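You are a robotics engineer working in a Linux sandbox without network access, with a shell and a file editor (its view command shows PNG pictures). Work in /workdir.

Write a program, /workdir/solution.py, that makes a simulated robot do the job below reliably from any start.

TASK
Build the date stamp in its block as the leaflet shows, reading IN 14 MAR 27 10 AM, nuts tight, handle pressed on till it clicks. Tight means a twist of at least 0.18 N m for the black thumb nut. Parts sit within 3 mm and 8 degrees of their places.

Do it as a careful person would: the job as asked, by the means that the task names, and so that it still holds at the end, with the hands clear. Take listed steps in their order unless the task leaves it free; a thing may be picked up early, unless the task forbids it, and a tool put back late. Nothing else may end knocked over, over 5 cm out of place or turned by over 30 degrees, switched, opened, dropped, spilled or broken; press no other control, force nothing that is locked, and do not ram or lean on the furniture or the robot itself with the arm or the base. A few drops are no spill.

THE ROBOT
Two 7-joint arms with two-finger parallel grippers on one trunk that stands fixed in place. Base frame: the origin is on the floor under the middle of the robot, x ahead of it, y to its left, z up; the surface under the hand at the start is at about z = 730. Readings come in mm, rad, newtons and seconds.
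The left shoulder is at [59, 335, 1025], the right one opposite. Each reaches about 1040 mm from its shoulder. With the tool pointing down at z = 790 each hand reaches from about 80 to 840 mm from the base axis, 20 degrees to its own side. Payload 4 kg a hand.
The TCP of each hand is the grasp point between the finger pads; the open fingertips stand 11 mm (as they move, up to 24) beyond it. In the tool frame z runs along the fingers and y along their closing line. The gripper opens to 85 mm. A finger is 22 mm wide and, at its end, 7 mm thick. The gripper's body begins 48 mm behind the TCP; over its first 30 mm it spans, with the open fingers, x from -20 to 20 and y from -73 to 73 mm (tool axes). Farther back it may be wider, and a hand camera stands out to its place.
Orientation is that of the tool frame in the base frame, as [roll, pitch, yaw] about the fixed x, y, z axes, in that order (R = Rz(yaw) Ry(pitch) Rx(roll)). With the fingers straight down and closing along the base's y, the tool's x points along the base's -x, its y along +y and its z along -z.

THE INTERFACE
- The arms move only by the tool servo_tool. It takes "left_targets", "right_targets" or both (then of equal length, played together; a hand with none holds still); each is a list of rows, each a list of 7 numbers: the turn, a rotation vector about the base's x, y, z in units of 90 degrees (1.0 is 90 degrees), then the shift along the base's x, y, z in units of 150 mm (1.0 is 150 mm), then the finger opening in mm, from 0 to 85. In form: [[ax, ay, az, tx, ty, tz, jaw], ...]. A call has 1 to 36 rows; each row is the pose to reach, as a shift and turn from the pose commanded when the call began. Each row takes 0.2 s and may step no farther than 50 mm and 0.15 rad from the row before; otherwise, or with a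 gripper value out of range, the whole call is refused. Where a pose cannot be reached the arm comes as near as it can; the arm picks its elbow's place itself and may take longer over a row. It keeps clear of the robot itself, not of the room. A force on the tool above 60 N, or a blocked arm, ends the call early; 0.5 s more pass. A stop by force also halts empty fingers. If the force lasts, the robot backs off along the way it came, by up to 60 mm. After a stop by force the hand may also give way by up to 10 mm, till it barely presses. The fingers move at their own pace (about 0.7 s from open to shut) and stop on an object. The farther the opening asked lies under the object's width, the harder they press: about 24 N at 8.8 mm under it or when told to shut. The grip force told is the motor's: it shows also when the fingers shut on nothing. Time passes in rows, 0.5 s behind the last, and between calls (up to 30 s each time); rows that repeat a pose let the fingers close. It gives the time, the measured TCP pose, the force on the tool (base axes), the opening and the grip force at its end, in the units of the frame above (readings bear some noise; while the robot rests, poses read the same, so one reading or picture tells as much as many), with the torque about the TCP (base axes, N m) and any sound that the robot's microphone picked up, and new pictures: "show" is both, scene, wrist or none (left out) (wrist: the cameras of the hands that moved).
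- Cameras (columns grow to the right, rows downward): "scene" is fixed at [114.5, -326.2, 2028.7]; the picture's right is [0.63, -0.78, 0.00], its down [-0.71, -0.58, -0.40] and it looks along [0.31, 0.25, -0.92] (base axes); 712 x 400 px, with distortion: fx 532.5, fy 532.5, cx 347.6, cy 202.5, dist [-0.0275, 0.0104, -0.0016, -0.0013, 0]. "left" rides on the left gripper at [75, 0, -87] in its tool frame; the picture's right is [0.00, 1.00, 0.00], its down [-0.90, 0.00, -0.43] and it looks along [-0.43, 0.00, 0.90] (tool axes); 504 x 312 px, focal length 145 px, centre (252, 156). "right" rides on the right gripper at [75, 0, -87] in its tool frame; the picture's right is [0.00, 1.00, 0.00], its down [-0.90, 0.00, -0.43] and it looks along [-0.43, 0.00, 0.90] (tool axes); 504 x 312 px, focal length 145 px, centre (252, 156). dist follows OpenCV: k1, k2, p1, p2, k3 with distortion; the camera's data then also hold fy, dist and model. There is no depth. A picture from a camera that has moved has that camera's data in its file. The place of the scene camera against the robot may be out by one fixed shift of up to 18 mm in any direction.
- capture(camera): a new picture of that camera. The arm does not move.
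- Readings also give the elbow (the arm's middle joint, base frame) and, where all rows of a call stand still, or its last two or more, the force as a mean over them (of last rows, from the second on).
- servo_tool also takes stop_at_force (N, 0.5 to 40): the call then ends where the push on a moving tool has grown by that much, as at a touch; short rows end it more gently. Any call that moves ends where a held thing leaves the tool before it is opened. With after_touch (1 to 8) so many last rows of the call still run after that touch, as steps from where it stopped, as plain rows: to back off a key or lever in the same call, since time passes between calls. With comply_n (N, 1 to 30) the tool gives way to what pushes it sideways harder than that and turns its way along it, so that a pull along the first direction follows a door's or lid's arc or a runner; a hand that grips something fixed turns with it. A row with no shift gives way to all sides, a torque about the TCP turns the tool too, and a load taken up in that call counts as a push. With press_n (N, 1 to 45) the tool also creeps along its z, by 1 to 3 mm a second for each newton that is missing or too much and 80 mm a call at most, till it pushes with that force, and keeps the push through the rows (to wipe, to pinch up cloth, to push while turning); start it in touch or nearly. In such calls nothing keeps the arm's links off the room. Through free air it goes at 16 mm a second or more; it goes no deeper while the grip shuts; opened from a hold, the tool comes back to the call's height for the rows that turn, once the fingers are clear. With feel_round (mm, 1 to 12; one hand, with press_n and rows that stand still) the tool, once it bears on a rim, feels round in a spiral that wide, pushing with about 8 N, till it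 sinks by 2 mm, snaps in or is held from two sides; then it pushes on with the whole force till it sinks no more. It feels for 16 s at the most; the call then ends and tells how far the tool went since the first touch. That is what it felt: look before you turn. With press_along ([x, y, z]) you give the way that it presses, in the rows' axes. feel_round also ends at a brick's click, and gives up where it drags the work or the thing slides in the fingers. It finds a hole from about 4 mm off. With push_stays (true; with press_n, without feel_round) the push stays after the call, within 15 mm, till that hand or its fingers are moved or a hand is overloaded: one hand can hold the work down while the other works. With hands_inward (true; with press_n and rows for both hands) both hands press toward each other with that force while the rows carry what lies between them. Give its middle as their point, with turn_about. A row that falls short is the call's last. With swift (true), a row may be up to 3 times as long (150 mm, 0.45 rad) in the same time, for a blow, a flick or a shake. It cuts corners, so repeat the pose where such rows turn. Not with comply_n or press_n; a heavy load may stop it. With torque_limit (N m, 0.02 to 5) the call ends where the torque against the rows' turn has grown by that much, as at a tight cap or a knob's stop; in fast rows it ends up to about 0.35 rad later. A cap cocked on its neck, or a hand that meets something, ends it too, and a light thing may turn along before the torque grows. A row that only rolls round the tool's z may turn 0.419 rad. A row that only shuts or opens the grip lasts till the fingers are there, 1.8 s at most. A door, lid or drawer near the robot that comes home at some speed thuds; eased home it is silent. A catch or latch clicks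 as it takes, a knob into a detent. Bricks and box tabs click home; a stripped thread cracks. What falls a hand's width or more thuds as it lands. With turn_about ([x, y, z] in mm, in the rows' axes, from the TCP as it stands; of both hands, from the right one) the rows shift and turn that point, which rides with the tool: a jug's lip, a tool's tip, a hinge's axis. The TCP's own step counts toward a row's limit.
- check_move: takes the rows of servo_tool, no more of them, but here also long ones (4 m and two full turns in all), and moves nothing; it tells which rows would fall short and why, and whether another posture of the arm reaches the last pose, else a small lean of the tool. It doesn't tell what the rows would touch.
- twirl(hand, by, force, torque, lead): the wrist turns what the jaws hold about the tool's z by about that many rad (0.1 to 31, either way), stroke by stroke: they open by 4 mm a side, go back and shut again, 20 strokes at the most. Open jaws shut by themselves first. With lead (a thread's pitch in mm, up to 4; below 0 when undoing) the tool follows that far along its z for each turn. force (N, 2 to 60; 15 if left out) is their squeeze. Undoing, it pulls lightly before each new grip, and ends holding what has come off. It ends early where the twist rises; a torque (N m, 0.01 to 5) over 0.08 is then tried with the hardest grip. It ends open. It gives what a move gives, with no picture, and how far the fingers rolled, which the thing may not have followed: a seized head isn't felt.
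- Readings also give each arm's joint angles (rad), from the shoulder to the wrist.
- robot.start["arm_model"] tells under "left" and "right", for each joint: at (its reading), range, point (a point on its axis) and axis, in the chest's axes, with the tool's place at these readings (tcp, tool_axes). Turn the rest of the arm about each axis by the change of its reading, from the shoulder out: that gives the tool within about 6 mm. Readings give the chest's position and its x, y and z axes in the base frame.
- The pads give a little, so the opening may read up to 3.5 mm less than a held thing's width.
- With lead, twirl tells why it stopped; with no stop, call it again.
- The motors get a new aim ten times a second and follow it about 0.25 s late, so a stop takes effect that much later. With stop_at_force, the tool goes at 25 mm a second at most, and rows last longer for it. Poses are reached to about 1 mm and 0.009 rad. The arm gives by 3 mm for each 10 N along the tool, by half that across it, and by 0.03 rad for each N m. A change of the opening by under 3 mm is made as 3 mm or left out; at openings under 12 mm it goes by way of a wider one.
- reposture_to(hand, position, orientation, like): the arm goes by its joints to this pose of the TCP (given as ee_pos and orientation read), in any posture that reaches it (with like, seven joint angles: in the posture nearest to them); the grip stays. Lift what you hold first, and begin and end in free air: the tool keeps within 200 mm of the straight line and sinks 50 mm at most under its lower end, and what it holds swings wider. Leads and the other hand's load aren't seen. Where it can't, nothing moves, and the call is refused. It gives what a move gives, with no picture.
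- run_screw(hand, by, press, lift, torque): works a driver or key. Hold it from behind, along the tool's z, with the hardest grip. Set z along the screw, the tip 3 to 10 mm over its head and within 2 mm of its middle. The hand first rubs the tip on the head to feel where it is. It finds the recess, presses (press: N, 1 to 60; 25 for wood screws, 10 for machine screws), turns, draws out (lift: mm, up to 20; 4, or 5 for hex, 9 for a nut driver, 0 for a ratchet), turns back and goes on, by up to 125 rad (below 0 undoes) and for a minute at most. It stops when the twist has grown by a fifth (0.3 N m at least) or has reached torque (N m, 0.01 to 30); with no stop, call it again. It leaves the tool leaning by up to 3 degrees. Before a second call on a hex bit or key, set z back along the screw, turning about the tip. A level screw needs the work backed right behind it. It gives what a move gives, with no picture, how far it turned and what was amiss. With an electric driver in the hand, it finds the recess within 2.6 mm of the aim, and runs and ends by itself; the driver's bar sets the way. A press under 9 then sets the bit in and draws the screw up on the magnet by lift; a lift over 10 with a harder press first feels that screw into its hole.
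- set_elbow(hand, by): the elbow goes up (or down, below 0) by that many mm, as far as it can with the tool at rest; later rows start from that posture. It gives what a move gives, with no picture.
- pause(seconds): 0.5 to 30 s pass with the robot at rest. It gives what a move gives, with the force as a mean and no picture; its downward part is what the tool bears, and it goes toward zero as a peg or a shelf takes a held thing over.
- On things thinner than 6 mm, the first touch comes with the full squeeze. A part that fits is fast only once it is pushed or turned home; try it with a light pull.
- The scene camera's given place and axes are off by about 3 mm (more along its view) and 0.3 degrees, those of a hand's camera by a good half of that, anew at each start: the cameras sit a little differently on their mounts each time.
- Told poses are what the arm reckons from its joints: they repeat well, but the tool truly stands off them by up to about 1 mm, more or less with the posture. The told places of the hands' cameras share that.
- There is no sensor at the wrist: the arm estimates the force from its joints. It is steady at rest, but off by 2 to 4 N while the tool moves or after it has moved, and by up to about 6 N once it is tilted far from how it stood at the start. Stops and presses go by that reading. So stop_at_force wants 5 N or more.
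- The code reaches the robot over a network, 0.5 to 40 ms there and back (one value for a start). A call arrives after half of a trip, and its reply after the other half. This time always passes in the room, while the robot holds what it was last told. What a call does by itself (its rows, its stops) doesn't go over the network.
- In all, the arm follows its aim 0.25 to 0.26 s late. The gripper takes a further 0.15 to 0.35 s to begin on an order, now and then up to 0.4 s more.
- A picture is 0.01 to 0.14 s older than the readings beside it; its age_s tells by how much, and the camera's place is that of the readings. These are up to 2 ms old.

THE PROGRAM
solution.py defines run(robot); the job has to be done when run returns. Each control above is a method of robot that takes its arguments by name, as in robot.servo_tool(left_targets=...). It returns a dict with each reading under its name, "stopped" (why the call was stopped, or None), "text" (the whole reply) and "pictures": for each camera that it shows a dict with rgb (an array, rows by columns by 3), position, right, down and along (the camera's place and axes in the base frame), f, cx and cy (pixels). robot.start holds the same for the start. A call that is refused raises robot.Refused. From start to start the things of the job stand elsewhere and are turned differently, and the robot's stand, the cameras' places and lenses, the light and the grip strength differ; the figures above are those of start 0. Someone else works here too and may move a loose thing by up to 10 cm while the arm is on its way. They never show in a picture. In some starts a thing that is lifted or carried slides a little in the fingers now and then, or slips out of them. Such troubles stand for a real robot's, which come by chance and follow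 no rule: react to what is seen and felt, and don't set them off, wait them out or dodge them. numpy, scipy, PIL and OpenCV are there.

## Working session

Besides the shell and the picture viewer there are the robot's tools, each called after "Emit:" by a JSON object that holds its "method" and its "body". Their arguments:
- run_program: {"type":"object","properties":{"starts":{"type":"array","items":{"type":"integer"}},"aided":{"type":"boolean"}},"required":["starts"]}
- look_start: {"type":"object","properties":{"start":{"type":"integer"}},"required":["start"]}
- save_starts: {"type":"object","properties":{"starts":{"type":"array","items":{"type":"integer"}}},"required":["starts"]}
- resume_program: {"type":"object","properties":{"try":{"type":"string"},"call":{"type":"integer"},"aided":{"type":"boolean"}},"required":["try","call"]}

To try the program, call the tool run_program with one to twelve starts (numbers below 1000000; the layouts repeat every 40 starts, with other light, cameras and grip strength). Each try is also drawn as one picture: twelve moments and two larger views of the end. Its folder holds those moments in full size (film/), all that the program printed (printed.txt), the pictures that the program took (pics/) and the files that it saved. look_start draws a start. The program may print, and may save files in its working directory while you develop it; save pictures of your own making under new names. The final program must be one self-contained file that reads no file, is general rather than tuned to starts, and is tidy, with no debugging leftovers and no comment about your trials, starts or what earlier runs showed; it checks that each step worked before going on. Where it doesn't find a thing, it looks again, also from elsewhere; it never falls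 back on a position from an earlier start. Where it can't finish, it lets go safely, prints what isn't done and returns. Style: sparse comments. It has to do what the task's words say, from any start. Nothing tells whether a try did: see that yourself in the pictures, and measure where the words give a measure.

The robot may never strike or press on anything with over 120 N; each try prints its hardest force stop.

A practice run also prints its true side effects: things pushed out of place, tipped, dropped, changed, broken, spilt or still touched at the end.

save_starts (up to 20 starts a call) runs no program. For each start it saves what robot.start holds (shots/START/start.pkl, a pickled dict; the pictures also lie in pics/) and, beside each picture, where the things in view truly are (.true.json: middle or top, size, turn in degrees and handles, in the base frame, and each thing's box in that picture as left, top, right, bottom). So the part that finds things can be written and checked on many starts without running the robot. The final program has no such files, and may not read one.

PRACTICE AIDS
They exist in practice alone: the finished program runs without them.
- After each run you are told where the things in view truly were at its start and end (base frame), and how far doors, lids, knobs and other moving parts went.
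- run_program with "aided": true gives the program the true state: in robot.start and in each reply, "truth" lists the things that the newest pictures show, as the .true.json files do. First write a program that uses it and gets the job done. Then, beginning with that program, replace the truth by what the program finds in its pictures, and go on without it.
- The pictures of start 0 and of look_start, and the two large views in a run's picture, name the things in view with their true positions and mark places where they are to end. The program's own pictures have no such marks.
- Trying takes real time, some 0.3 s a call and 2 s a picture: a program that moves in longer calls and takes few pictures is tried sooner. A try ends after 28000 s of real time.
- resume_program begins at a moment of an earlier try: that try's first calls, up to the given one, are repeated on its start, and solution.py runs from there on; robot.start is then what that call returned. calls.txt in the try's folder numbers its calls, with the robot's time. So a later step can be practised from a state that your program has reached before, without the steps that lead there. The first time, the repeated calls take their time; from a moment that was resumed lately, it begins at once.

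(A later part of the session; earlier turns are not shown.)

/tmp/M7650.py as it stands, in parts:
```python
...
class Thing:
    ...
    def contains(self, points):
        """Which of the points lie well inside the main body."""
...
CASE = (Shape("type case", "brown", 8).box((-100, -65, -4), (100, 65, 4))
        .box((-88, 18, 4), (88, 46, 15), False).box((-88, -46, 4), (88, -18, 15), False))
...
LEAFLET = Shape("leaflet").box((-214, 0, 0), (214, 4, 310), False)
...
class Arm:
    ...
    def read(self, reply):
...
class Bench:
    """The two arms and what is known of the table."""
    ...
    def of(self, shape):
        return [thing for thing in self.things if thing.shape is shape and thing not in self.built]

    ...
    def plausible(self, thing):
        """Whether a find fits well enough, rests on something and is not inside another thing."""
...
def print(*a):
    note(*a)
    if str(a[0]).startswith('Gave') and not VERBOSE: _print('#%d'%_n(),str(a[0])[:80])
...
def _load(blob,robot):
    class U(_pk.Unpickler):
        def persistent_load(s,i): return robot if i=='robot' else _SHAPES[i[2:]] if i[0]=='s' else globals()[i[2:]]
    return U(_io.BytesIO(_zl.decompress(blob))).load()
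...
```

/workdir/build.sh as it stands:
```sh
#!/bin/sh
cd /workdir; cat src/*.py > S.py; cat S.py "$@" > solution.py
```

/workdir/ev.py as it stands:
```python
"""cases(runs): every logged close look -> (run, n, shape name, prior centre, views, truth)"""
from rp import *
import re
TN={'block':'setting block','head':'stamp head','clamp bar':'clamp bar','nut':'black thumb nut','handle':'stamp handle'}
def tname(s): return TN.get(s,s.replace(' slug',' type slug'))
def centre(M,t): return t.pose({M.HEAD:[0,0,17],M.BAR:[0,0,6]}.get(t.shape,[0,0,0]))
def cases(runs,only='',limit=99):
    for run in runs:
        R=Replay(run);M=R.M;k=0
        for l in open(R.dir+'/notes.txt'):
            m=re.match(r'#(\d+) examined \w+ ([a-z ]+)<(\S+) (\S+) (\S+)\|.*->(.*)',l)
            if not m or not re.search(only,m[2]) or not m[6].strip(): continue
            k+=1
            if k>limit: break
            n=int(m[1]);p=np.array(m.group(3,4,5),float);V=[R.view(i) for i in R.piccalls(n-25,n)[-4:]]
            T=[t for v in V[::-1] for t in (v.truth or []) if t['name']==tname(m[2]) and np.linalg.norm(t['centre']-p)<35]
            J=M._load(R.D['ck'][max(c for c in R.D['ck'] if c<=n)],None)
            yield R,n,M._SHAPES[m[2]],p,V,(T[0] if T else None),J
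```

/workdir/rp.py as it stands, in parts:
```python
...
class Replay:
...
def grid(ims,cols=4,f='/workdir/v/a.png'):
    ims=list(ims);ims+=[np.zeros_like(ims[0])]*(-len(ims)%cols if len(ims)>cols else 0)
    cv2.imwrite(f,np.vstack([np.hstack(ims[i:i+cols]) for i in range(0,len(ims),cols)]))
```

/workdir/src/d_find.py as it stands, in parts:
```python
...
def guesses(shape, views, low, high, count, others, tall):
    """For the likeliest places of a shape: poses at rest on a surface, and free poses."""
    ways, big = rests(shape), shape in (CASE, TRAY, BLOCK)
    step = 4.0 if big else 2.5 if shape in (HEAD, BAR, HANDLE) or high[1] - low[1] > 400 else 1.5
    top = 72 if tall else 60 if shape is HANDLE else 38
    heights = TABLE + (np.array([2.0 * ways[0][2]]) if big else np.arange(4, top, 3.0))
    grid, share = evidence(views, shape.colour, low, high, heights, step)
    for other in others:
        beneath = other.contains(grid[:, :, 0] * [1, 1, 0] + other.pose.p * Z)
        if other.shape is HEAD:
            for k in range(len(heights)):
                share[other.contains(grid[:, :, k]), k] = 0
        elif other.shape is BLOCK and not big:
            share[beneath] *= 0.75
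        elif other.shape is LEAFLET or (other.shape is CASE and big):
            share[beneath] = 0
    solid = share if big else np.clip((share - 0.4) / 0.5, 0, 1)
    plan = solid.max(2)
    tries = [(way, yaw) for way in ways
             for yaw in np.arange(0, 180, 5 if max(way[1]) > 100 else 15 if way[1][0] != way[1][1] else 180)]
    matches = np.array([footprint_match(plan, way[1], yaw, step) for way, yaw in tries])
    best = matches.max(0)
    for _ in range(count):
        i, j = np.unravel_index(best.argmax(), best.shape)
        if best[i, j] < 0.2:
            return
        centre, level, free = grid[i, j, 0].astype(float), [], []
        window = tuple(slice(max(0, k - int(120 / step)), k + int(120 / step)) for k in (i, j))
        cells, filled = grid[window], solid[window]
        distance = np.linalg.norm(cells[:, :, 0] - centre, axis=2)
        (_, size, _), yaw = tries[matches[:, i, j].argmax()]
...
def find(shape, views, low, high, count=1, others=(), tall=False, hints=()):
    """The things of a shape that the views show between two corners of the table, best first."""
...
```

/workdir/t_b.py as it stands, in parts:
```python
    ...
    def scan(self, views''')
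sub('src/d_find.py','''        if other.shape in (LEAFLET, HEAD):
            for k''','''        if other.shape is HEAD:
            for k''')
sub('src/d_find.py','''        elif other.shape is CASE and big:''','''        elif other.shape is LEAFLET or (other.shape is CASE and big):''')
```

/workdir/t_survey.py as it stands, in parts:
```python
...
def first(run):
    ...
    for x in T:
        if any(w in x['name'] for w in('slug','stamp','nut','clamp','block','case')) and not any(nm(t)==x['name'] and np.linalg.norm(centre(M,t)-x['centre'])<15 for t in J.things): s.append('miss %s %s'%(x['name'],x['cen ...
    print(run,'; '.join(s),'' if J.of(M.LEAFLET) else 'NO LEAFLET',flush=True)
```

```bash
cd /workdir && for r in 032_start529 032_start655 032_start696; do grep -h "missing" runs/$r/notes.txt | head -3; echo; done; cat src/e_arm.py; cat final.py; cat tr.sh
```

```text
#36 missing

#34 missing handle
#68 missing handle

#36 missing


# ---------------------------------------------------------------- arms

WRIST, SHUT = 309.5, 2.0
FOLDED, REACH = 275.0, 727.0


def between(a, b, laps=0, step=40.0):
    """Poses from a to b, rolling about the tool's axis the short way plus so many laps."""
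    swing = rotvec(aligning(a.R[:, 2], b.R[:, 2]))
    roll = heading((turned(swing) @ a.R).T @ b.R[:, 0]) + 360 * laps
    length, tilt = np.linalg.norm(b.p - a.p), np.degrees(np.linalg.norm(swing))
    turn = 18.0 if length + tilt < 0.01 else 8.0
    n = int(max(1, np.ceil(length / step), np.ceil(np.hypot(roll, tilt) / turn)))
    return [Pose(a.p + (b.p - a.p) * t, turned(swing * t) @ a.R @ spin(Z, roll * t)) for t in np.arange(1, n + 1) / n]


class Arm:
    def __init__(self, robot, name):
        self.robot, self.name = robot, name
        self.side = 1 if name == "left" else -1
        model = robot.start["arm_model"][name]
        chest = Pose(robot.start["chest position"], np.transpose(robot.start["chest axes"]))
        self.zero = np.array(model["at"])
        self.limits = np.degrees(model["range"])
        self.points = chest(model["point"])
        self.axes = np.array([unit(chest.R @ a) for a in model["axis"]])
        self.tool = chest @ Pose(model["tcp"], np.transpose(model["tool_axes"]))
        self.shoulder = self.points[1]
        self.sounds = ""
        self.read(robot.start)
        self.aim = self.pose
        self.jaw = min(85.0, self.width)
        self.lens, self.table_tint, self.held = LENS, None, None

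    def read(self, reply):
        def get(key):
            return np.array(reply[f"{self.name}_{key}"], float)
        self.reply = reply
        self.sounds += str(reply.get("heard") or "")
        self.pose = Pose(get("ee_pos"), Rotation.from_euler("xyz", get("orientation")).as_matrix())
        self.joints, self.width = get("joint angles"), float(get("grip_width"))
        return reply

    def order(self, control, **args):
        try:
            return self.read(getattr(self.robot, control)(**args))
        except self.robot.Refused as refusal:
            raise Failed(f"the {self.name} arm refused ({refusal})") from None

    def call(self, control, **args):
        """Runs one of the robot's own routines, which leave the aim where the tool is."""
        self.order(control, hand=self.name, **args)
        self.aim = self.pose
        return self.reply

    def spare_reach(self, pose):
        return REACH - np.linalg.norm(pose.p - WRIST * pose.R[:, 2] - self.shoulder)

    def within_reach(self, pose):
        out = pose.p - WRIST * pose.R[:, 2] - self.shoulder
        radius = np.hypot(*out[:2])
        wanted = np.clip(radius, np.sqrt(max(0, FOLDED ** 2 - out[2] ** 2)), np.sqrt(REACH ** 2 - out[2] ** 2))
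        return pose.shifted((wanted - radius) * unit(flat(out)))

    def forward(self, joints):
        R, shift, points, axes = np.eye(3), np.zeros(3), [], []
        for axis, point, change in zip(self.axes, self.points, np.degrees(joints - self.zero)):
            points.append(R @ point + shift)
            axes.append(R @ axis)
            R = R @ spin(axis, change)
            shift = points[-1] - R @ point
        return Pose(shift, R) @ self.tool, np.array(points), np.array(axes)

    def solve(self, joints, goal, rounds=4, tolerance=0.2):
        """The nearest joints for a pose, as the servo finds them; with the miss in mm and the free direction."""
        for _ in range(rounds):
            now, points, axes = self.forward(joints)
            jacobian = np.vstack([np.cross(axes, now.p - points).T / 1000, axes.T])
            error = np.r_[(goal.p - now.p) / 1000, rotvec(goal.R @ now.R.T)]
            step = jacobian.T @ np.linalg.solve(jacobian @ jacobian.T + 1e-4 * np.eye(6), error)
            joints = joints + step * min(1, 0.3 / (np.abs(step).max() + 1e-9))
            if np.abs(step).max() < tolerance:
                break
        return joints, 1000 * np.linalg.norm(error[:3]), jacobian

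    def room(self, joints):
        """Degrees to the nearest joint limit, or to where the wrist would flip over."""
        q = np.degrees(joints)
        return min((q - self.limits[:, 0]).min(), (self.limits[:, 1] - q).min(), q[5] - 10)

    def sag(self, joints):
        """How far the elbow has swung from its highest place, in degrees."""
        points = self.forward(joints)[1]
        line = points[5] - self.shoulder
        return angle(np.cross(line, points[3] - self.shoulder), np.cross(line, Z))

    def raised(self, joints):
        """The joints with the elbow as high as the limits leave room for, if that is worth the move."""
        best, sag = joints, self.sag(joints)
        first, goal = sag, self.forward(joints)[0]
        while first > 38 and sag > 8:
            free = 0.25 * np.linalg.svd(self.solve(best, goal, 1)[2])[2][-1]
            trial = self.solve(min(best + free, best - free, key=self.sag), goal, 1)[0]
            if self.sag(trial) > sag - 1 or self.room(trial) < min(18, self.room(best)):
                break
            best, sag = trial, self.sag(trial)
        return best if first - sag > 15 else None

    def trace(self, joints, poses):
        """Foresees the joints along a path; gives the last ones and the least room to a limit."""
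        room = 180.0
        for goal in poses:
            joints = self.solve(joints, goal)[0]
            room = min(room, self.room(joints))
            if room < -25:
                return joints, room
            higher = self.raised(joints)
            joints = joints if higher is None else higher
        joints, miss, _ = self.solve(joints, poses[-1], 6, 0.01)
        return joints, (room if miss < 4 else -90.0)

    def route(self, goals, start=None, joints=None):
        """Poses through the goals, each turn taken the way round that the wrist allows."""
        start = start or self.aim
        joints = self.joints if joints is None else joints
        poses, least = [], 180.0
        for goal in goals:
            options = []
            for laps in (0, 1, -1):
                leg = [self.within_reach(pose) for pose in between(start, goal, laps)]
                if laps and len(leg) > 44:
                    continue
                end, room = self.trace(joints, leg)
                options.append((room, leg, end))
                if room > 5:
                    break
            room, leg, joints = max(options, key=lambda option: option[0])
            poses, least, start = poses + leg, min(least, room), goal
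        return poses, joints, least

    def passable(self, room):
        return room > min(3, self.room(self.joints) - 2)

    def can_visit(self, goals, margin=3):
        if any(np.linalg.norm(self.within_reach(goal).p - goal.p) > 0.01 for goal in goals):
            return False
        _, joints, room = self.route(goals)
        return self.passable(room) and self.room(joints) > margin

    def play(self, poses, jaw=None, **options):
        """Sends poses as rows; gives why the robot stopped early, or None."""
        self.jaw = self.jaw if jaw is None else float(np.clip(jaw, 0, 85))
        poses = list(poses)
        while poses:
            rows = []
            while poses and len(rows) < 36:
                turn = rotvec(poses[0].R @ self.aim.R.T)
                if rows and np.linalg.norm(turn) > 2.7:
                    break
                last = poses.pop(0)
                rows.append([float(v) for v in (*turn / (np.pi / 2), *(last.p - self.aim.p) / 150, self.jaw)])
            self.order("servo_tool", **{f"{self.name}_targets": rows}, **options)
            astray = np.linalg.norm(self.pose.p - last.p) > 4 or np.linalg.norm(rotvec(self.pose.R @ last.R.T)) > 0.04
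            stopped = self.reply["stopped"] or ("fell short" if astray and "press_n" not in options else None)
            self.aim = self.pose if stopped or "press_n" in options else last
            if self.held and self.width < SHUT:
                raise Slipped(f"the {self.held.shape.name} slipped out of the fingers")
            if stopped:
                return stopped
        return None

    def move(self, poses, jaw=None):
        """Follows a route, raising the elbow wherever turning has swung it low."""
        while poses:
            joints = self.joints
            for count, pose in enumerate(poses, 1):
                joints = self.solve(joints, pose)[0]
                if self.raised(joints) is not None:
                    break
            stopped, poses = self.play(poses[:count], jaw), poses[count:]
            if stopped:
                raise Failed(f"the {self.name} arm did not arrive ({stopped})")
            higher = self.raised(self.joints)
            if higher is not None:
                aim = self.aim
                self.call("set_elbow", by=float(self.forward(higher)[1][3, 2] - self.forward(self.joints)[1][3, 2]))
                note("elbow", aim.inv() @ self.pose, np.degrees(higher), np.degrees(self.joints), self.reply["text"])
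                poses = between(self.aim, poses[0] if poses else aim) + poses[1:]

    def lower(self, goal, step):
        """Goes down to the goal or to a touch; gives how far above the goal the tool is."""
        for _ in range(3):
            before = self.pose.p[2]
            stopped = self.line(goal, step, stop_at_force=6)
            if not stopped or before - self.pose.p[2] < 1 or self.pose.p[2] - goal.p[2] < 3.5:
                break
        return self.pose.p[2] - goal.p[2]

    def line(self, goal, step=40.0, jaw=None, **options):
        return self.play(between(self.aim, goal, step=step), jaw, **options)

    def withdraw(self, way):
        """Backs away into free air; after a push the first stretch only takes the load off."""
        goal = self.within_reach(self.pose.shifted(way))
        for _ in range(4):
            if not self.line(goal):
                break
        self.aim = self.pose

    def grip(self, jaw):
        self.play([self.aim], jaw)

    def settle(self, goal, tolerance=0.3):
        """Trims the aim until the measured pose is over the goal."""
        for _ in range(4):
            miss = flat(goal.p - self.pose.p)
            if np.linalg.norm(miss) < tolerance:
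                return
            self.play([self.aim.shifted(0.7 * miss)])

    def picture(self):
        self.play([self.aim], show="wrist")
        view = View(self.reply["pictures"][self.name], self.pose, self.lens, self.width, self.table_tint)
        self.table_tint = view.table_tint if self.table_tint is None else self.table_tint
        return view

"""builds the final solution.py: src without the note lines"""
import glob,re,ast,sys
s=''.join(open(f).read() for f in sorted(glob.glob('/workdir/src/*.py')))
s=re.sub(r'(?m)^ *note\(.*\n','',s)
s=re.sub(r'\n{4,}','\n\n\n',s).rstrip()+'\n'
assert 'note(' not in s
t=ast.parse(s)
for f in ast.walk(t):
    if isinstance(f,ast.FunctionDef):
        st={n.id for n in ast.walk(f) if isinstance(n,ast.Name) and isinstance(n.ctx,ast.Store)}|{a.arg for a in f.args.args}
        ld={n.id for n in ast.walk(f) if isinstance(n,ast.Name) and isinstance(n.ctx,ast.Load)}
        if st-ld-{'_','self'}: print('unused in',f.name,st-ld-{'_','self'})
        if len(re.findall(r'\b'+f.name+r'\b',s))<2 and not f.name.startswith('__'): print('never used',f.name)
for a in set(re.findall(r'self\.(\w+)',s)):
    if len(re.findall(r'\b'+a+r'\b',s))<2: print('attr',a)
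for i,l in enumerate(s.split('\n'),1):
    if len(l)>120: print(i,len(l),l.strip()[:70])
open(sys.argv[1] if len(sys.argv)>1 else '/workdir/solution.py','w').write(s);print(s.count('\n'),'lines')
#!/bin/sh
# troubles of a run batch
for d in /workdir/runs/$1*; do echo "== $(basename $d) $(grep Done $d/notes.txt | tail -1 | cut -c1-50)"; grep -E "Trying|Gave|Traceback" $d/notes.txt | sed 's/Trying again: //;s/Traceback.*\(.\{120\}\)$/TB \1/' | cut -c1-140 | head -${2:-6}; done
```

```bash
cd /workdir && export OMP_NUM_THREADS=1 && cat > /tmp/t.py <<'EOF'
import sys; sys.path.insert(0,'/workdir')
from t_survey import *
import t_survey
for run in ('032_start529','032_start655','032_start696'):
    R=Replay(run);M=R.M;sc=M.Bench.scan;M.Bench.scan=lambda *a:None;t_survey.Replay=lambda r:R
    R,M,J,V,T=first(run);sh=M.BAR
    st=M._load(R.D['ck'][sorted(R.D['ck'])[1]],None);print('then',[(t.shape.name,t.pose.p.round(),round(t.score,2)) for t in st['things'] if t.shape in (M.BAR,M.LEAFLET,M.TRAY)])
    print('now',[(t.pose.p.round(),t.pose.R[:,0].round(2)) for t in J.things])
    J.things=J.of(M.LEAFLET)+[t for t in st['things'] if t.shape in (M.BLOCK,M.CASE,M.TRAY,M.HEAD)]
    c=np.array([620,-100]);sp=np.array([280,590])
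    for hid in ([t for t in J.things if t.shape in (M.BLOCK,M.CASE,M.LEAFLET)],[t for t in J.things if t.shape in (M.BLOCK,M.CASE)]):
        print([(t.pose.p.round(),round(t.score,2),J.plausible(t)) for t in M.find(sh,V,c-sp,c+sp,1,hid,False)])
EOF
python /tmp/t.py
```

```text
then [('leaflet', array([872., -17., 730.]), 1.0), ('leaflet', array([880., -15., 730.]), 1.0), ('board', array([ 704., -329.,  734.]), np.float64(0.48)), ('clamp bar', array([ 769., -334.,  750.]), np.float64(0.71))]
now [(array([872., -17., 730.]), array([ 0.06, -1.  ,  0.  ])), (array([880., -15., 730.]), array([ 0.06, -1.  ,  0.  ]))]
[(array([ 879., -156.,  752.]), np.float64(0.31), np.False_), (array([865., 115., 752.]), np.float64(0.13), np.False_), (array([875., -10., 750.]), np.float64(-0.26), np.False_), (array([885., -85., 728.]), np.float64(-1.13), np.False_)]
[(array([ 769., -334.,  750.]), np.float64(0.71), True), (array([865., 122., 751.]), np.float64(0.44), False), (array([ 888., -153.,  730.]), np.float64(0.58), False)]
then [('leaflet', array([870., -24., 730.]), 1.0), ('leaflet', array([874., -28., 730.]), 1.0), ('board', array([ 712., -312.,  734.]), np.float64(0.44)), ('clamp bar', array([ 779., -310.,  749.]), np.float64(0.74))]
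now [(array([870., -24., 730.]), array([ 0.18, -0.98,  0.  ])), (array([874., -28., 730.]), array([ 0.18, -0.98,  0.  ]))]
[(array([874., -50., 752.]), np.float64(0.15), np.False_), (array([833.,  75., 750.]), np.float64(0.14), np.False_), (array([867.,  16., 746.]), np.float64(-0.5), np.False_), (array([ 904., -159.,  732.]), np.float64(-1.14), np.False_)]
[(array([ 779., -310.,  749.]), np.float64(0.74), True), (array([ 904., -163.,  742.]), np.float64(0.43), False), (array([878.,   1., 749.]), np.float64(0.23), np.False_), (array([885., 129., 747.]), np.float64(0.12), np.False_)]
then [('leaflet', array([876.,  51., 730.]), 1.0), ('leaflet', array([884.,  49., 730.]), 1.0), ('board', array([ 708., -270.,  734.]), np.float64(0.53)), ('clamp bar', array([ 784., -268.,  750.]), np.float64(0.67))]
now [(array([876.,  51., 730.]), array([ 0.19, -0.98,  0.  ])), (array([884.,  49., 730.]), array([ 0.19, -0.98,  0.  ]))]
[(array([875.,  60., 749.]), np.float64(-0.07), np.False_), (array([887., -21., 741.]), np.float64(-0.21), np.False_), (array([868., 115., 747.]), np.float64(-0.46), np.False_), (array([912., -92., 732.]), np.float64(-0.75), np.False_)]
[(array([ 784., -268.,  750.]), np.float64(0.67), True), (array([893., -23., 747.]), np.float64(0.42), False), (array([888., 184., 745.]), np.float64(0.19), np.False_), (array([906., -86., 734.]), np.float64(0.5), False)]
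```

```bash
cd /workdir && export OMP_NUM_THREADS=1 && python - <<'EOF'
s=open('src/d_find.py').read()
old="""    for other in others:
        beneath = other.contains(grid[:, :, 0] * [1, 1, 0] + other.pose.p * Z)
"""
new="""    barred = np.zeros(grid.shape[:2], bool)
    for other in others:
        beneath = other.contains(grid[:, :, 0] * [1, 1, 0] + other.pose.p * Z)
"""
assert old in s; s=s.replace(old,new)
old="""        elif other.shape is LEAFLET or (other.shape is CASE and big):
            share[beneath] = 0
"""
new="""        elif other.shape is CASE and big:
            share[beneath] = 0
        elif other.shape is LEAFLET:
            barred |= beneath
"""
assert old in s; s=s.replace(old,new)
old="    best = matches.max(0)\n"
new="    best = matches.max(0) * ~barred\n"
assert old in s; s=s.replace(old,new)
open('src/d_find.py','w').write(s)
EOF
sed -i "s/if any(w in x\['name'\] for w in('slug','stamp','nut','clamp','block','case'))/if 'leaflet' not in x['name'] and any(w in x['name'] for w in('slug','stamp','nut','clamp','block','case'))/" t_survey.py
python /tmp/t.py | grep -v "then\|now"; (python t_survey.py runs/032_* runs/031_* runs/029_* runs/028_* > /tmp/sv.txt 2>&1 &) ; sleep 500; cat /tmp/sv.txt
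```

```text
[(array([ 769., -334.,  750.]), np.float64(0.71), True), (array([874., -36., 750.]), np.float64(-0.14), np.False_), (array([866., 118., 750.]), np.float64(-0.24), np.False_), (array([ 890., -148.,  728.]), np.float64(-0.84), np.False_)]
[(array([ 769., -334.,  750.]), np.float64(0.71), True), (array([865., 122., 751.]), np.float64(0.44), False), (array([ 888., -153.,  730.]), np.float64(0.58), False)]
[(array([ 779., -310.,  749.]), np.float64(0.74), True), (array([874., -49., 751.]), np.float64(0.13), np.False_), (array([847., 110., 749.]), np.float64(-0.11), np.False_), (array([ 899., -158.,  747.]), np.float64(-0.46), np.False_)]
[(array([ 779., -310.,  749.]), np.float64(0.74), True), (array([ 904., -163.,  742.]), np.float64(0.43), False), (array([878.,   1., 749.]), np.float64(0.23), np.False_), (array([885., 129., 747.]), np.float64(0.12), np.False_)]
[(array([ 784., -268.,  750.]), np.float64(0.67), True), (array([853., 185., 748.]), np.float64(-0.39), np.False_), (array([894., -27., 742.]), np.float64(-0.49), np.False_), (array([912., -92., 732.]), np.float64(-0.75), np.False_)]
[(array([ 784., -268.,  750.]), np.float64(0.67), True), (array([893., -23., 747.]), np.float64(0.42), False), (array([888., 184., 745.]), np.float64(0.19), np.False_), (array([906., -86., 734.]), np.float64(0.5), False)]
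032_start43  
032_start445  
032_start488  
032_start529  
032_start573  
032_start614  
032_start655  
032_start696  
032_start737  
032_start778  
031_start122  
031_start161  
031_start207  
031_start250  
031_start291  
031_start332  
031_start43  
031_start44 board flipped 
031_start46  
031_start79  
029_start0  
029_start13  
029_start21  
029_start23  
029_start24  
029_start36  
029_start38  
029_start39  
```

```bash
cd /workdir && sleep 200; tail -12 /tmp/sv.txt; pgrep -f t_survey; ./build.sh dev.py; python final.py /tmp/f.py
```

```text
029_start39  
029_start8  
029_start9 board flipped 
028_start18  
028_start27 board flipped 
028_start28  
028_start29  
028_start30  
028_start31  
028_start32  
028_start33 JUNK clamp bar [ 711. -394.  747.] s0.52 d9 
028_start34  
7712
never used run
1738 lines
```

Emit:
{"method": "run_program", "body": {"starts": [655,737,819,860,902,945,986,1037,1055,1094], "aided": true}}

```text
start 655: the program ran to its end; ended at 1873 s after 913 calls; force stops 0; side effects: none; picture: runs/033_start655/film.png
truly, at the start (base frame, mm): setting block middle [707.0, -80.0, 740.0], turned -177.0 degrees; stamp head middle [640.0, -285.0, 765.0], turned 9.0 degrees; red type slug middle [782.0, 51.0, 745.0], turned 89.0 degrees; white type slug middle [633.0, 125.0, 745.0], turned -6.0 degrees; yellow type slug middle [770.0, 103.0, 753.0], turned 2.0 degrees; blue type slug middle [706.0, 163.0, 753.0], turned -64.0 degrees; green type slug middle [706.0, 198.0, 753.0], turned -13.0 degrees; orange type slug middle [779.0, 269.0, 737.0], turned 120.0 degrees; clamp bar middle [776.0, -311.0, 756.0], turned -88.0 degrees; black thumb nut middle [642.0, -208.0, 740.0], turned -16.0 degrees; black thumb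 nut middle [746.0, -417.0, 741.0], turned -5.0 degrees; stamp handle middle [597.0, -348.0, 745.0], turned 170.0 degrees; stamp board middle [711.0, -313.0, 738.0], turned -88.0 degrees; orange type slug middle [675.0, 140.0, 753.0], turned -90.0 degrees; yellow type slug middle [675.0, 212.0, 753.0], turned -90.0 degrees; type case middle [707.0, 140.0, 739.0], turned -90.0 degrees
truly, at the end (base frame, mm): setting block middle [650.0, -88.0, 740.0], turned -177.0 degrees; stamp head middle [650.0, -88.0, 769.0], turned -177.0 degrees; orange type slug middle [606.0, -90.0, 759.0], turned -177.0 degrees; clamp bar middle [650.0, -88.0, 784.0], turned 2.0 degrees; black thumb nut middle [711.0, -85.0, 788.0], turned 165.0 degrees; black thumb nut middle [589.0, -90.0, 788.0], turned 80.0 degrees; stamp handle middle [650.0, -88.0, 817.0], turned -119.0 degrees; yellow t-shirt middle [680.0, 544.0, 762.0], its own corners (two of the hem, then the upper outer ends) [[601.0, 540.0, 731.0], [673.0, 549.0, 731.0], [729.0, 446.0, 731.0], [625.0, 621.0, 731.0]], the middle of its top edge [764.0, 522.0, 735.0], 21% lying open; stamp board middle [711.0, -313.0, 738.0], turned -88.0 degrees
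last: #912 Done: the handle. retries 3

start 737: the program ran to its end; ended at 1713 s after 811 calls; force stops 0; side effects: none; picture: runs/033_start737/film.png
truly, at the start (base frame, mm): setting block middle [646.0, -107.0, 740.0], turned 0.0 degrees; stamp head middle [588.0, -360.0, 766.0], turned -7.0 degrees; red type slug middle [660.0, 235.0, 753.0], turned 176.0 degrees; white type slug middle [667.0, 72.0, 753.0], turned -176.0 degrees; yellow type slug middle [750.0, 178.0, 738.0], turned -93.0 degrees; blue type slug middle [563.0, 51.0, 738.0], turned 117.0 degrees; green type slug middle [702.0, 261.0, 745.0], turned -103.0 degrees; orange type slug middle [721.0, 88.0, 753.0], turned -55.0 degrees; clamp bar middle [582.0, -257.0, 750.0], turned 149.0 degrees; black thumb nut middle [673.0, -213.0, 740.0], turned 46.0 degrees; black thumb nut middle [663.0, -426.0, 741.0], turned 50.0 degrees; stamp handle middle [605.0, -423.0, 749.0], turned -46.0 degrees; orange type slug middle [625.0, 140.0, 753.0], turned -90.0 degrees; yellow type slug middle [625.0, 212.0, 753.0], turned -90.0 degrees; stamp board middle [657.0, -320.0, 738.0], turned -90.0 degrees; white type slug middle [689.0, 176.0, 753.0], turned -90.0 degrees
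truly, at the end (base frame, mm): setting block middle [646.0, -107.0, 740.0], turned 0.0 degrees; stamp head middle [646.0, -107.0, 769.0], turned 0.0 degrees; red type slug middle [601.0, -107.0, 759.0], turned -1.0 degrees; orange type slug middle [689.0, -107.0, 759.0], turned 0.0 degrees; clamp bar middle [646.0, -108.0, 784.0], turned 0.0 degrees; black thumb nut middle [585.0, -107.0, 788.0], turned 46.0 degrees; black thumb nut middle [707.0, -108.0, 788.0], turned -102.0 degrees; stamp handle middle [646.0, -108.0, 817.0], turned 105.0 degrees; yellow t-shirt middle [630.0, 545.0, 762.0], its own corners (two of the hem, then the upper outer ends) [[551.0, 540.0, 731.0], [623.0, 549.0, 731.0], [679.0, 446.0, 731.0], [575.0, 621.0, 731.0]], the middle of its top edge [713.0, 522.0, 735.0], 21% lying open; stamp board middle [657.0, -320.0, 738.0], turned -90.0 degrees; yellow type slug middle [625.0, 212.0, 753.0], turned -90.0 degrees
last: #810 Done: the handle. retries 0

start 819: the program ran to its end; ended at 1590 s after 720 calls; force stops 0; side effects: none; picture: runs/033_start819/film.png
truly, at the start (base frame, mm): setting block middle [634.0, -80.0, 740.0], turned -38.0 degrees; stamp head middle [661.0, -265.0, 769.0], turned 97.0 degrees; red type slug middle [741.0, 159.0, 738.0], turned -81.0 degrees; white type slug middle [558.0, 208.0, 738.0], turned 89.0 degrees; yellow type slug middle [594.0, 255.0, 745.0], turned -91.0 degrees; blue type slug middle [658.0, 132.0, 753.0], turned 64.0 degrees; green type slug middle [553.0, 143.0, 738.0], turned -114.0 degrees; orange type slug middle [561.0, 173.0, 738.0], turned -111.0 degrees; clamp bar middle [717.0, -404.0, 748.0], turned 16.0 degrees; black thumb nut middle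 [744.0, -251.0, 744.0], turned 126.0 degrees; black thumb nut middle [568.0, -293.0, 744.0], turned 94.0 degrees; stamp handle middle [579.0, -418.0, 751.0], turned -166.0 degrees; yellow type slug middle [625.0, 212.0, 753.0], turned -90.0 degrees; orange type slug middle [625.0, 140.0, 753.0], turned -90.0 degrees; white type slug middle [689.0, 176.0, 753.0], turned -90.0 degrees; type case middle [657.0, 140.0, 739.0], turned -90.0 degrees
truly, at the end (base frame, mm): setting block middle [634.0, -80.0, 740.0], turned -38.0 degrees; stamp head middle [633.0, -80.0, 769.0], turned -38.0 degrees; red type slug middle [598.0, -52.0, 759.0], turned -39.0 degrees; white type slug middle [611.0, -62.0, 759.0], turned -38.0 degrees; yellow type slug middle [627.0, -75.0, 759.0], turned -37.0 degrees; blue type slug middle [643.0, -87.0, 759.0], turned -37.0 degrees; green type slug middle [655.0, -97.0, 759.0], turned -38.0 degrees; orange type slug middle [668.0, -106.0, 759.0], turned -38.0 degrees; clamp bar middle [633.0, -80.0, 784.0], turned -38.0 degrees; black thumb nut middle [681.0, -117.0, 788.0], turned 19.0 degrees; black thumb nut middle [585.0, -42.0, 788.0], turned 47.0 degrees; stamp handle middle [633.0, -80.0, 817.0], turned -129.0 degrees; yellow t-shirt middle [630.0, 545.0, 762.0], its own corners (two of the hem, then the upper outer ends) [[551.0, 540.0, 731.0], [623.0, 549.0, 731.0], [679.0, 446.0, 731.0], [575.0, 621.0, 731.0]], the middle of its top edge [713.0, 522.0, 735.0], 21% lying open; stamp board middle [657.0, -320.0, 738.0], turned -90.0 degrees; yellow type slug middle [625.0, 212.0, 753.0], turned -90.0 degrees
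last: #719 Done: the handle. retries 0

start 860: the program ran to its end; ended at 1609 s after 766 calls; force stops 0; side effects: none; picture: runs/033_start860/film.png
truly, at the start (base frame, mm): setting block middle [659.0, -108.0, 740.0], turned 12.0 degrees; stamp head middle [623.0, -313.0, 763.0], turned -176.0 degrees; red type slug middle [667.0, 44.0, 753.0], turned -18.0 degrees; white type slug middle [558.0, 88.0, 738.0], turned 84.0 degrees; yellow type slug middle [755.0, 247.0, 740.0], turned -115.0 degrees; blue type slug middle [583.0, 247.0, 745.0], turned 22.0 degrees; green type slug middle [745.0, 202.0, 738.0], turned 86.0 degrees; orange type slug middle [718.0, -1.0, 738.0], turned -4.0 degrees; clamp bar middle [745.0, -338.0, 756.0], turned 105.0 degrees; black thumb nut middle [687.0, -236.0, 744.0], turned 101.0 degrees; black thumb nut middle [553.0, -278.0, 736.0], turned 13.0 degrees; stamp handle middle [608.0, -370.0, 772.0], turned -89.0 degrees; stamp board middle [665.0, -311.0, 738.0], turned -89.0 degrees; orange type slug middle [625.0, 140.0, 753.0], turned -90.0 degrees; yellow type slug middle [625.0, 212.0, 753.0], turned -90.0 degrees; type case middle [657.0, 140.0, 739.0], turned -90.0 degrees
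truly, at the end (base frame, mm): setting block middle [659.0, -107.0, 740.0], turned 12.0 degrees; stamp head middle [659.0, -108.0, 769.0], turned 12.0 degrees; orange type slug middle [701.0, -99.0, 759.0], turned 11.0 degrees; clamp bar middle [658.0, -108.0, 784.0], turned 12.0 degrees; black thumb nut middle [599.0, -120.0, 788.0], turned 84.0 degrees; black thumb nut middle [718.0, -95.0, 788.0], turned -45.0 degrees; stamp handle middle [658.0, -108.0, 817.0], turned -91.0 degrees; yellow t-shirt middle [630.0, 545.0, 762.0], its own corners (two of the hem, then the upper outer ends) [[551.0, 540.0, 731.0], [623.0, 549.0, 731.0], [679.0, 446.0, 731.0], [575.0, 621.0, 731.0]], the middle of its top edge [713.0, 522.0, 735.0], 21% lying open; stamp board middle [665.0, -311.0, 738.0], turned -89.0 degrees; yellow type slug middle [625.0, 212.0, 753.0], turned -90.0 degrees
last: #764 Done: the handle. retries 2

start 902: the program ran to its end; ended at 1571 s after 757 calls; force stops 0; side effects: none; picture: runs/033_start902/film.png
truly, at the start (base frame, mm): setting block middle [617.0, -140.0, 740.0], turned -90.0 degrees; stamp head middle [577.0, -338.0, 767.0], turned -44.0 degrees; red type slug middle [606.0, 168.0, 753.0], turned -41.0 degrees; white type slug middle [606.0, 94.0, 753.0], turned -136.0 degrees; yellow type slug middle [594.0, -28.0, 738.0], turned 177.0 degrees; blue type slug middle [542.0, -37.0, 737.0], turned 24.0 degrees; green type slug middle [520.0, 87.0, 736.0], turned 163.0 degrees; orange type slug middle [667.0, 92.0, 753.0], turned 92.0 degrees; clamp bar middle [672.0, -370.0, 756.0], turned -90.0 degrees; black thumb nut middle [596.0, -263.0, 740.0], turned 2.0 degrees; black thumb nut middle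 [651.0, -476.0, 741.0], turned -179.0 degrees; stamp handle middle [444.0, -555.0, 745.0], turned -151.0 degrees; orange type slug middle [575.0, 90.0, 753.0], turned -90.0 degrees; yellow type slug middle [575.0, 162.0, 753.0], turned -90.0 degrees; white type slug middle [639.0, 126.0, 753.0], turned -90.0 degrees; type case middle [607.0, 90.0, 739.0], turned -90.0 degrees
truly, at the end (base frame, mm): setting block middle [617.0, -140.0, 740.0], turned -90.0 degrees; stamp head middle [617.0, -140.0, 769.0], turned -90.0 degrees; red type slug middle [617.0, -95.0, 759.0], turned -90.0 degrees; white type slug middle [617.0, -112.0, 759.0], turned -90.0 degrees; orange type slug middle [617.0, -184.0, 759.0], turned -90.0 degrees; clamp bar middle [617.0, -140.0, 784.0], turned 90.0 degrees; black thumb nut middle [617.0, -79.0, 788.0], turned -51.0 degrees; black thumb nut middle [617.0, -201.0, 788.0], turned 7.0 degrees; stamp handle middle [617.0, -140.0, 817.0], turned -173.0 degrees; yellow t-shirt middle [580.0, 494.0, 762.0], its own corners (two of the hem, then the upper outer ends) [[501.0, 490.0, 731.0], [573.0, 499.0, 731.0], [629.0, 396.0, 731.0], [525.0, 571.0, 731.0]], the middle of its top edge [664.0, 472.0, 735.0], 21% lying open; stamp board middle [607.0, -370.0, 738.0], turned -90.0 degrees; yellow type slug middle [575.0, 162.0, 753.0], turned -90.0 degrees
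last: #756 Done: the handle. retries 0

start 945: the program ran to its end; ended at 1498 s after 698 calls; force stops 0; side effects: none; picture: runs/033_start945/film.png
truly, at the start (base frame, mm): setting block middle [648.0, -46.0, 740.0], turned -94.0 degrees; stamp head middle [543.0, -216.0, 759.0], turned 91.0 degrees; red type slug middle [648.0, 77.0, 745.0], turned 148.0 degrees; white type slug middle [720.0, 178.0, 753.0], turned 151.0 degrees; yellow type slug middle [721.0, 325.0, 738.0], turned -162.0 degrees; blue type slug middle [658.0, 222.0, 753.0], turned 8.0 degrees; green type slug middle [576.0, 212.0, 738.0], turned -81.0 degrees; orange type slug middle [658.0, 150.0, 753.0], turned 53.0 degrees; clamp bar middle [740.0, -177.0, 749.0], turned -110.0 degrees; black thumb nut middle [645.0, -262.0, 744.0], turned 121.0 degrees; black thumb nut middle [599.0, -257.0, 744.0], turned -90.0 degrees; stamp handle middle [667.0, -383.0, 748.0], turned -41.0 degrees; stamp board middle [657.0, -270.0, 738.0], turned -90.0 degrees; yellow type slug middle [625.0, 262.0, 753.0], turned -90.0 degrees; orange type slug middle [625.0, 190.0, 753.0], turned -90.0 degrees; white type slug middle [689.0, 226.0, 753.0], turned -90.0 degrees
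truly, at the end (base frame, mm): setting block middle [648.0, -46.0, 740.0], turned -94.0 degrees; stamp head middle [647.0, -46.0, 769.0], turned -94.0 degrees; orange type slug middle [644.0, -90.0, 759.0], turned -94.0 degrees; clamp bar middle [647.0, -47.0, 784.0], turned 86.0 degrees; black thumb nut middle [651.0, 15.0, 788.0], turned -30.0 degrees; black thumb nut middle [643.0, -107.0, 788.0], turned 125.0 degrees; stamp handle middle [647.0, -47.0, 817.0], turned 111.0 degrees; yellow t-shirt middle [630.0, 594.0, 762.0], its own corners (two of the hem, then the upper outer ends) [[551.0, 590.0, 731.0], [623.0, 599.0, 731.0], [679.0, 496.0, 731.0], [575.0, 671.0, 731.0]], the middle of its top edge [714.0, 572.0, 735.0], 21% lying open; yellow type slug middle [625.0, 262.0, 753.0], turned -90.0 degrees; stamp board middle [657.0, -270.0, 738.0], turned -90.0 degrees; orange type slug middle [625.0, 190.0, 753.0], turned -90.0 degrees
last: #697 Done: the handle. retries 0

start 986: the program ran to its end; ended at 1585 s after 754 calls; force stops 0; side effects: none; picture: runs/033_start986/film.png
truly, at the start (base frame, mm): setting block middle [694.0, -64.0, 740.0], turned -14.0 degrees; stamp head middle [712.0, -320.0, 771.0], turned -90.0 degrees; red type slug middle [675.0, 104.0, 753.0], turned -90.0 degrees; white type slug middle [673.0, 19.0, 738.0], turned -35.0 degrees; yellow type slug middle [606.0, 213.0, 738.0], turned 117.0 degrees; blue type slug middle [714.0, 62.0, 753.0], turned -37.0 degrees; green type slug middle [767.0, 45.0, 753.0], turned -121.0 degrees; orange type slug middle [801.0, 81.0, 737.0], turned 37.0 degrees; clamp bar middle [773.0, -304.0, 756.0], turned -95.0 degrees; black thumb nut middle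 [636.0, -213.0, 740.0], turned -11.0 degrees; black thumb nut middle [747.0, -429.0, 738.0], turned 90.0 degrees; stamp handle middle [659.0, -395.0, 754.0], turned -134.0 degrees; stamp board middle [707.0, -320.0, 738.0], turned -90.0 degrees; yellow type slug middle [675.0, 212.0, 753.0], turned -90.0 degrees; orange type slug middle [675.0, 140.0, 753.0], turned -90.0 degrees; type case middle [707.0, 140.0, 739.0], turned -90.0 degrees
truly, at the end (base frame, mm): setting block middle [652.0, -64.0, 740.0], turned -14.0 degrees; stamp head middle [652.0, -64.0, 769.0], turned -14.0 degrees; orange type slug middle [695.0, -75.0, 759.0], turned -14.0 degrees; clamp bar middle [653.0, -64.0, 784.0], turned 166.0 degrees; black thumb nut middle [593.0, -49.0, 788.0], turned -41.0 degrees; black thumb nut middle [711.0, -79.0, 788.0], turned 2.0 degrees; stamp handle middle [653.0, -64.0, 817.0], turned 122.0 degrees; yellow t-shirt middle [680.0, 545.0, 762.0], its own corners (two of the hem, then the upper outer ends) [[601.0, 540.0, 731.0], [673.0, 549.0, 731.0], [729.0, 446.0, 731.0], [625.0, 621.0, 731.0]], the middle of its top edge [763.0, 522.0, 735.0], 21% lying open; stamp board middle [707.0, -320.0, 738.0], turned -90.0 degrees
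last: #753 Done: the handle. retries 0

start 1037: the program ran to its end; ended at 1559 s after 723 calls; force stops 0; side effects: none; picture: runs/033_start1037/film.png
truly, at the start (base frame, mm): setting block middle [689.0, 25.0, 740.0], turned -20.0 degrees; stamp head middle [646.0, -161.0, 763.0], turned 21.0 degrees; red type slug middle [616.0, 161.0, 736.0], turned 173.0 degrees; white type slug middle [607.0, 269.0, 737.0], turned 38.0 degrees; yellow type slug middle [770.0, 329.0, 753.0], turned 63.0 degrees; blue type slug middle [623.0, 202.0, 737.0], turned 44.0 degrees; green type slug middle [679.0, 112.0, 736.0], turned -172.0 degrees; orange type slug middle [708.0, 276.0, 753.0], turned -29.0 degrees; clamp bar middle [766.0, -189.0, 756.0], turned 94.0 degrees; black thumb nut middle [763.0, -314.0, 744.0], turned -45.0 degrees; black thumb nut middle [634.0, -246.0, 744.0], turned -110.0 degrees; stamp handle middle [643.0, -328.0, 751.0], turned -3.0 degrees; stamp board middle [707.0, -220.0, 738.0], turned -90.0 degrees; orange type slug middle [675.0, 240.0, 753.0], turned -90.0 degrees; yellow type slug middle [675.0, 312.0, 753.0], turned -90.0 degrees; type case middle [707.0, 240.0, 739.0], turned -90.0 degrees
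truly, at the end (base frame, mm): setting block middle [627.0, -8.0, 740.0], turned -12.0 degrees; stamp head middle [627.0, -9.0, 769.0], turned -12.0 degrees; yellow type slug middle [618.0, -7.0, 759.0], turned -12.0 degrees; blue type slug middle [638.0, -11.0, 759.0], turned -12.0 degrees; green type slug middle [654.0, -14.0, 759.0], turned -12.0 degrees; orange type slug middle [669.0, -17.0, 759.0], turned -12.0 degrees; clamp bar middle [627.0, -9.0, 784.0], turned -12.0 degrees; black thumb nut middle [686.0, -21.0, 788.0], turned -127.0 degrees; black thumb nut middle [567.0, 4.0, 788.0], turned 155.0 degrees; stamp handle middle [627.0, -9.0, 817.0], turned -36.0 degrees; yellow t-shirt middle [680.0, 644.0, 762.0], its own corners (two of the hem, then the upper outer ends) [[601.0, 640.0, 731.0], [673.0, 649.0, 731.0], [729.0, 546.0, 731.0], [625.0, 721.0, 731.0]], the middle of its top edge [764.0, 622.0, 735.0], 21% lying open; yellow type slug middle [675.0, 312.0, 753.0], turned -90.0 degrees; orange type slug middle [675.0, 240.0, 753.0], turned -90.0 degrees
last: #721 Done: the handle. retries 0

start 1055: the program ran to its end; ended at 1811 s after 890 calls; force stops 0; side effects: none; picture: runs/033_start1055/film.png
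truly, at the start (base frame, mm): setting block middle [707.0, -80.0, 740.0], turned -177.0 degrees; stamp head middle [640.0, -285.0, 765.0], turned 9.0 degrees; red type slug middle [782.0, 51.0, 745.0], turned 90.0 degrees; white type slug middle [633.0, 125.0, 745.0], turned -5.0 degrees; yellow type slug middle [770.0, 103.0, 753.0], turned 2.0 degrees; blue type slug middle [706.0, 163.0, 753.0], turned -64.0 degrees; green type slug middle [706.0, 198.0, 753.0], turned -13.0 degrees; orange type slug middle [779.0, 269.0, 737.0], turned 120.0 degrees; clamp bar middle [776.0, -311.0, 756.0], turned -88.0 degrees; black thumb nut middle [642.0, -208.0, 740.0], turned -16.0 degrees; black thumb nut middle [747.0, -417.0, 741.0], turned -5.0 degrees; stamp handle middle [597.0, -348.0, 745.0], turned 170.0 degrees; yellow type slug middle [675.0, 212.0, 753.0], turned -90.0 degrees; orange type slug middle [675.0, 140.0, 753.0], turned -90.0 degrees; type case middle [707.0, 140.0, 739.0], turned -90.0 degrees; white type slug middle [739.0, 176.0, 753.0], turned -90.0 degrees
truly, at the end (base frame, mm): setting block middle [652.0, -88.0, 740.0], turned -177.0 degrees; stamp head middle [652.0, -88.0, 769.0], turned -177.0 degrees; orange type slug middle [608.0, -91.0, 759.0], turned -177.0 degrees; clamp bar middle [652.0, -88.0, 784.0], turned 3.0 degrees; black thumb nut middle [713.0, -85.0, 788.0], turned 51.0 degrees; black thumb nut middle [591.0, -91.0, 788.0], turned -30.0 degrees; stamp handle middle [652.0, -88.0, 817.0], turned -150.0 degrees; yellow t-shirt middle [680.0, 545.0, 762.0], its own corners (two of the hem, then the upper outer ends) [[601.0, 540.0, 731.0], [673.0, 549.0, 731.0], [729.0, 446.0, 731.0], [625.0, 621.0, 731.0]], the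 middle of its top edge [763.0, 522.0, 735.0], 21% lying open; stamp board middle [711.0, -312.0, 738.0], turned -88.0 degrees; yellow type slug middle [675.0, 212.0, 753.0], turned -90.0 degrees
last: #889 Done: the handle. retries 2

start 1094: the program ran to its end; ended at 1820 s after 868 calls; force stops 0; side effects: none; picture: runs/033_start1094/film.png
truly, at the start (base frame, mm): setting block middle [675.0, -33.0, 740.0], turned -170.0 degrees; stamp head middle [584.0, -203.0, 765.0], turned -39.0 degrees; red type slug middle [563.0, 120.0, 738.0], turned 95.0 degrees; white type slug middle [713.0, 101.0, 753.0], turned -108.0 degrees; yellow type slug middle [679.0, 320.0, 738.0], turned -5.0 degrees; blue type slug middle [578.0, 59.0, 737.0], turned 68.0 degrees; green type slug middle [565.0, 169.0, 736.0], turned 137.0 degrees; orange type slug middle [744.0, 239.0, 738.0], turned -94.0 degrees; clamp bar middle [730.0, -347.0, 748.0], turned -16.0 degrees; black thumb nut middle [613.0, -268.0, 744.0], turned -69.0 degrees; black thumb nut middle [553.0, -218.0, 738.0], turned 55.0 degrees; stamp handle middle [565.0, -333.0, 751.0], turned 144.0 degrees; orange type slug middle [625.0, 190.0, 753.0], turned -90.0 degrees; yellow type slug middle [625.0, 262.0, 753.0], turned -90.0 degrees; type case middle [657.0, 190.0, 739.0], turned -90.0 degrees; white type slug middle [689.0, 226.0, 753.0], turned -90.0 degrees
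truly, at the end (base frame, mm): setting block middle [629.0, -45.0, 740.0], turned -171.0 degrees; stamp head middle [629.0, -44.0, 769.0], turned -170.0 degrees; orange type slug middle [587.0, -52.0, 759.0], turned -170.0 degrees; clamp bar middle [629.0, -44.0, 784.0], turned 10.0 degrees; black thumb nut middle [569.0, -54.0, 788.0], turned 12.0 degrees; yellow t-shirt middle [630.0, 594.0, 762.0], its own corners (two of the hem, then the upper outer ends) [[551.0, 590.0, 731.0], [623.0, 599.0, 731.0], [679.0, 496.0, 731.0], [575.0, 671.0, 731.0]], the middle of its top edge [714.0, 572.0, 735.0], 21% lying open; yellow type slug middle [625.0, 262.0, 753.0], turned -90.0 degrees; stamp board middle [657.0, -270.0, 738.0], turned -90.0 degrees; orange type slug middle [625.0, 190.0, 753.0], turned -90.0 degrees
last: #867 Done: the handle. retries 2
```

```bash
cd /workdir && ./tr.sh 033 8
```

```text
== 033_start1037 #721 Done: the handle.
== 033_start1055 #889 Done: the handle.
#380 the blue slug slipped out of the fingers.
#678 the nut slipped out of the fingers.
== 033_start1094 #867 Done: the handle.
#386 the blue slug slipped out of the fingers.
#717 the nut slipped out of the fingers.
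== 033_start655 #912 Done: the handle.
#464 the green slug slipped out of the fingers.
#756 the nut slipped out of the fingers.
#846 the handle slipped out of the fingers.
== 033_start737 #810 Done: the handle.
== 033_start819 #719 Done: the handle.
== 033_start860 #764 Done: the handle.
#163 the white slug slipped out of the fingers.
#254 the yellow slug slipped out of the fingers.
== 033_start902 #756 Done: the handle.
== 033_start945 #697 Done: the handle.
== 033_start986 #753 Done: the handle.
```

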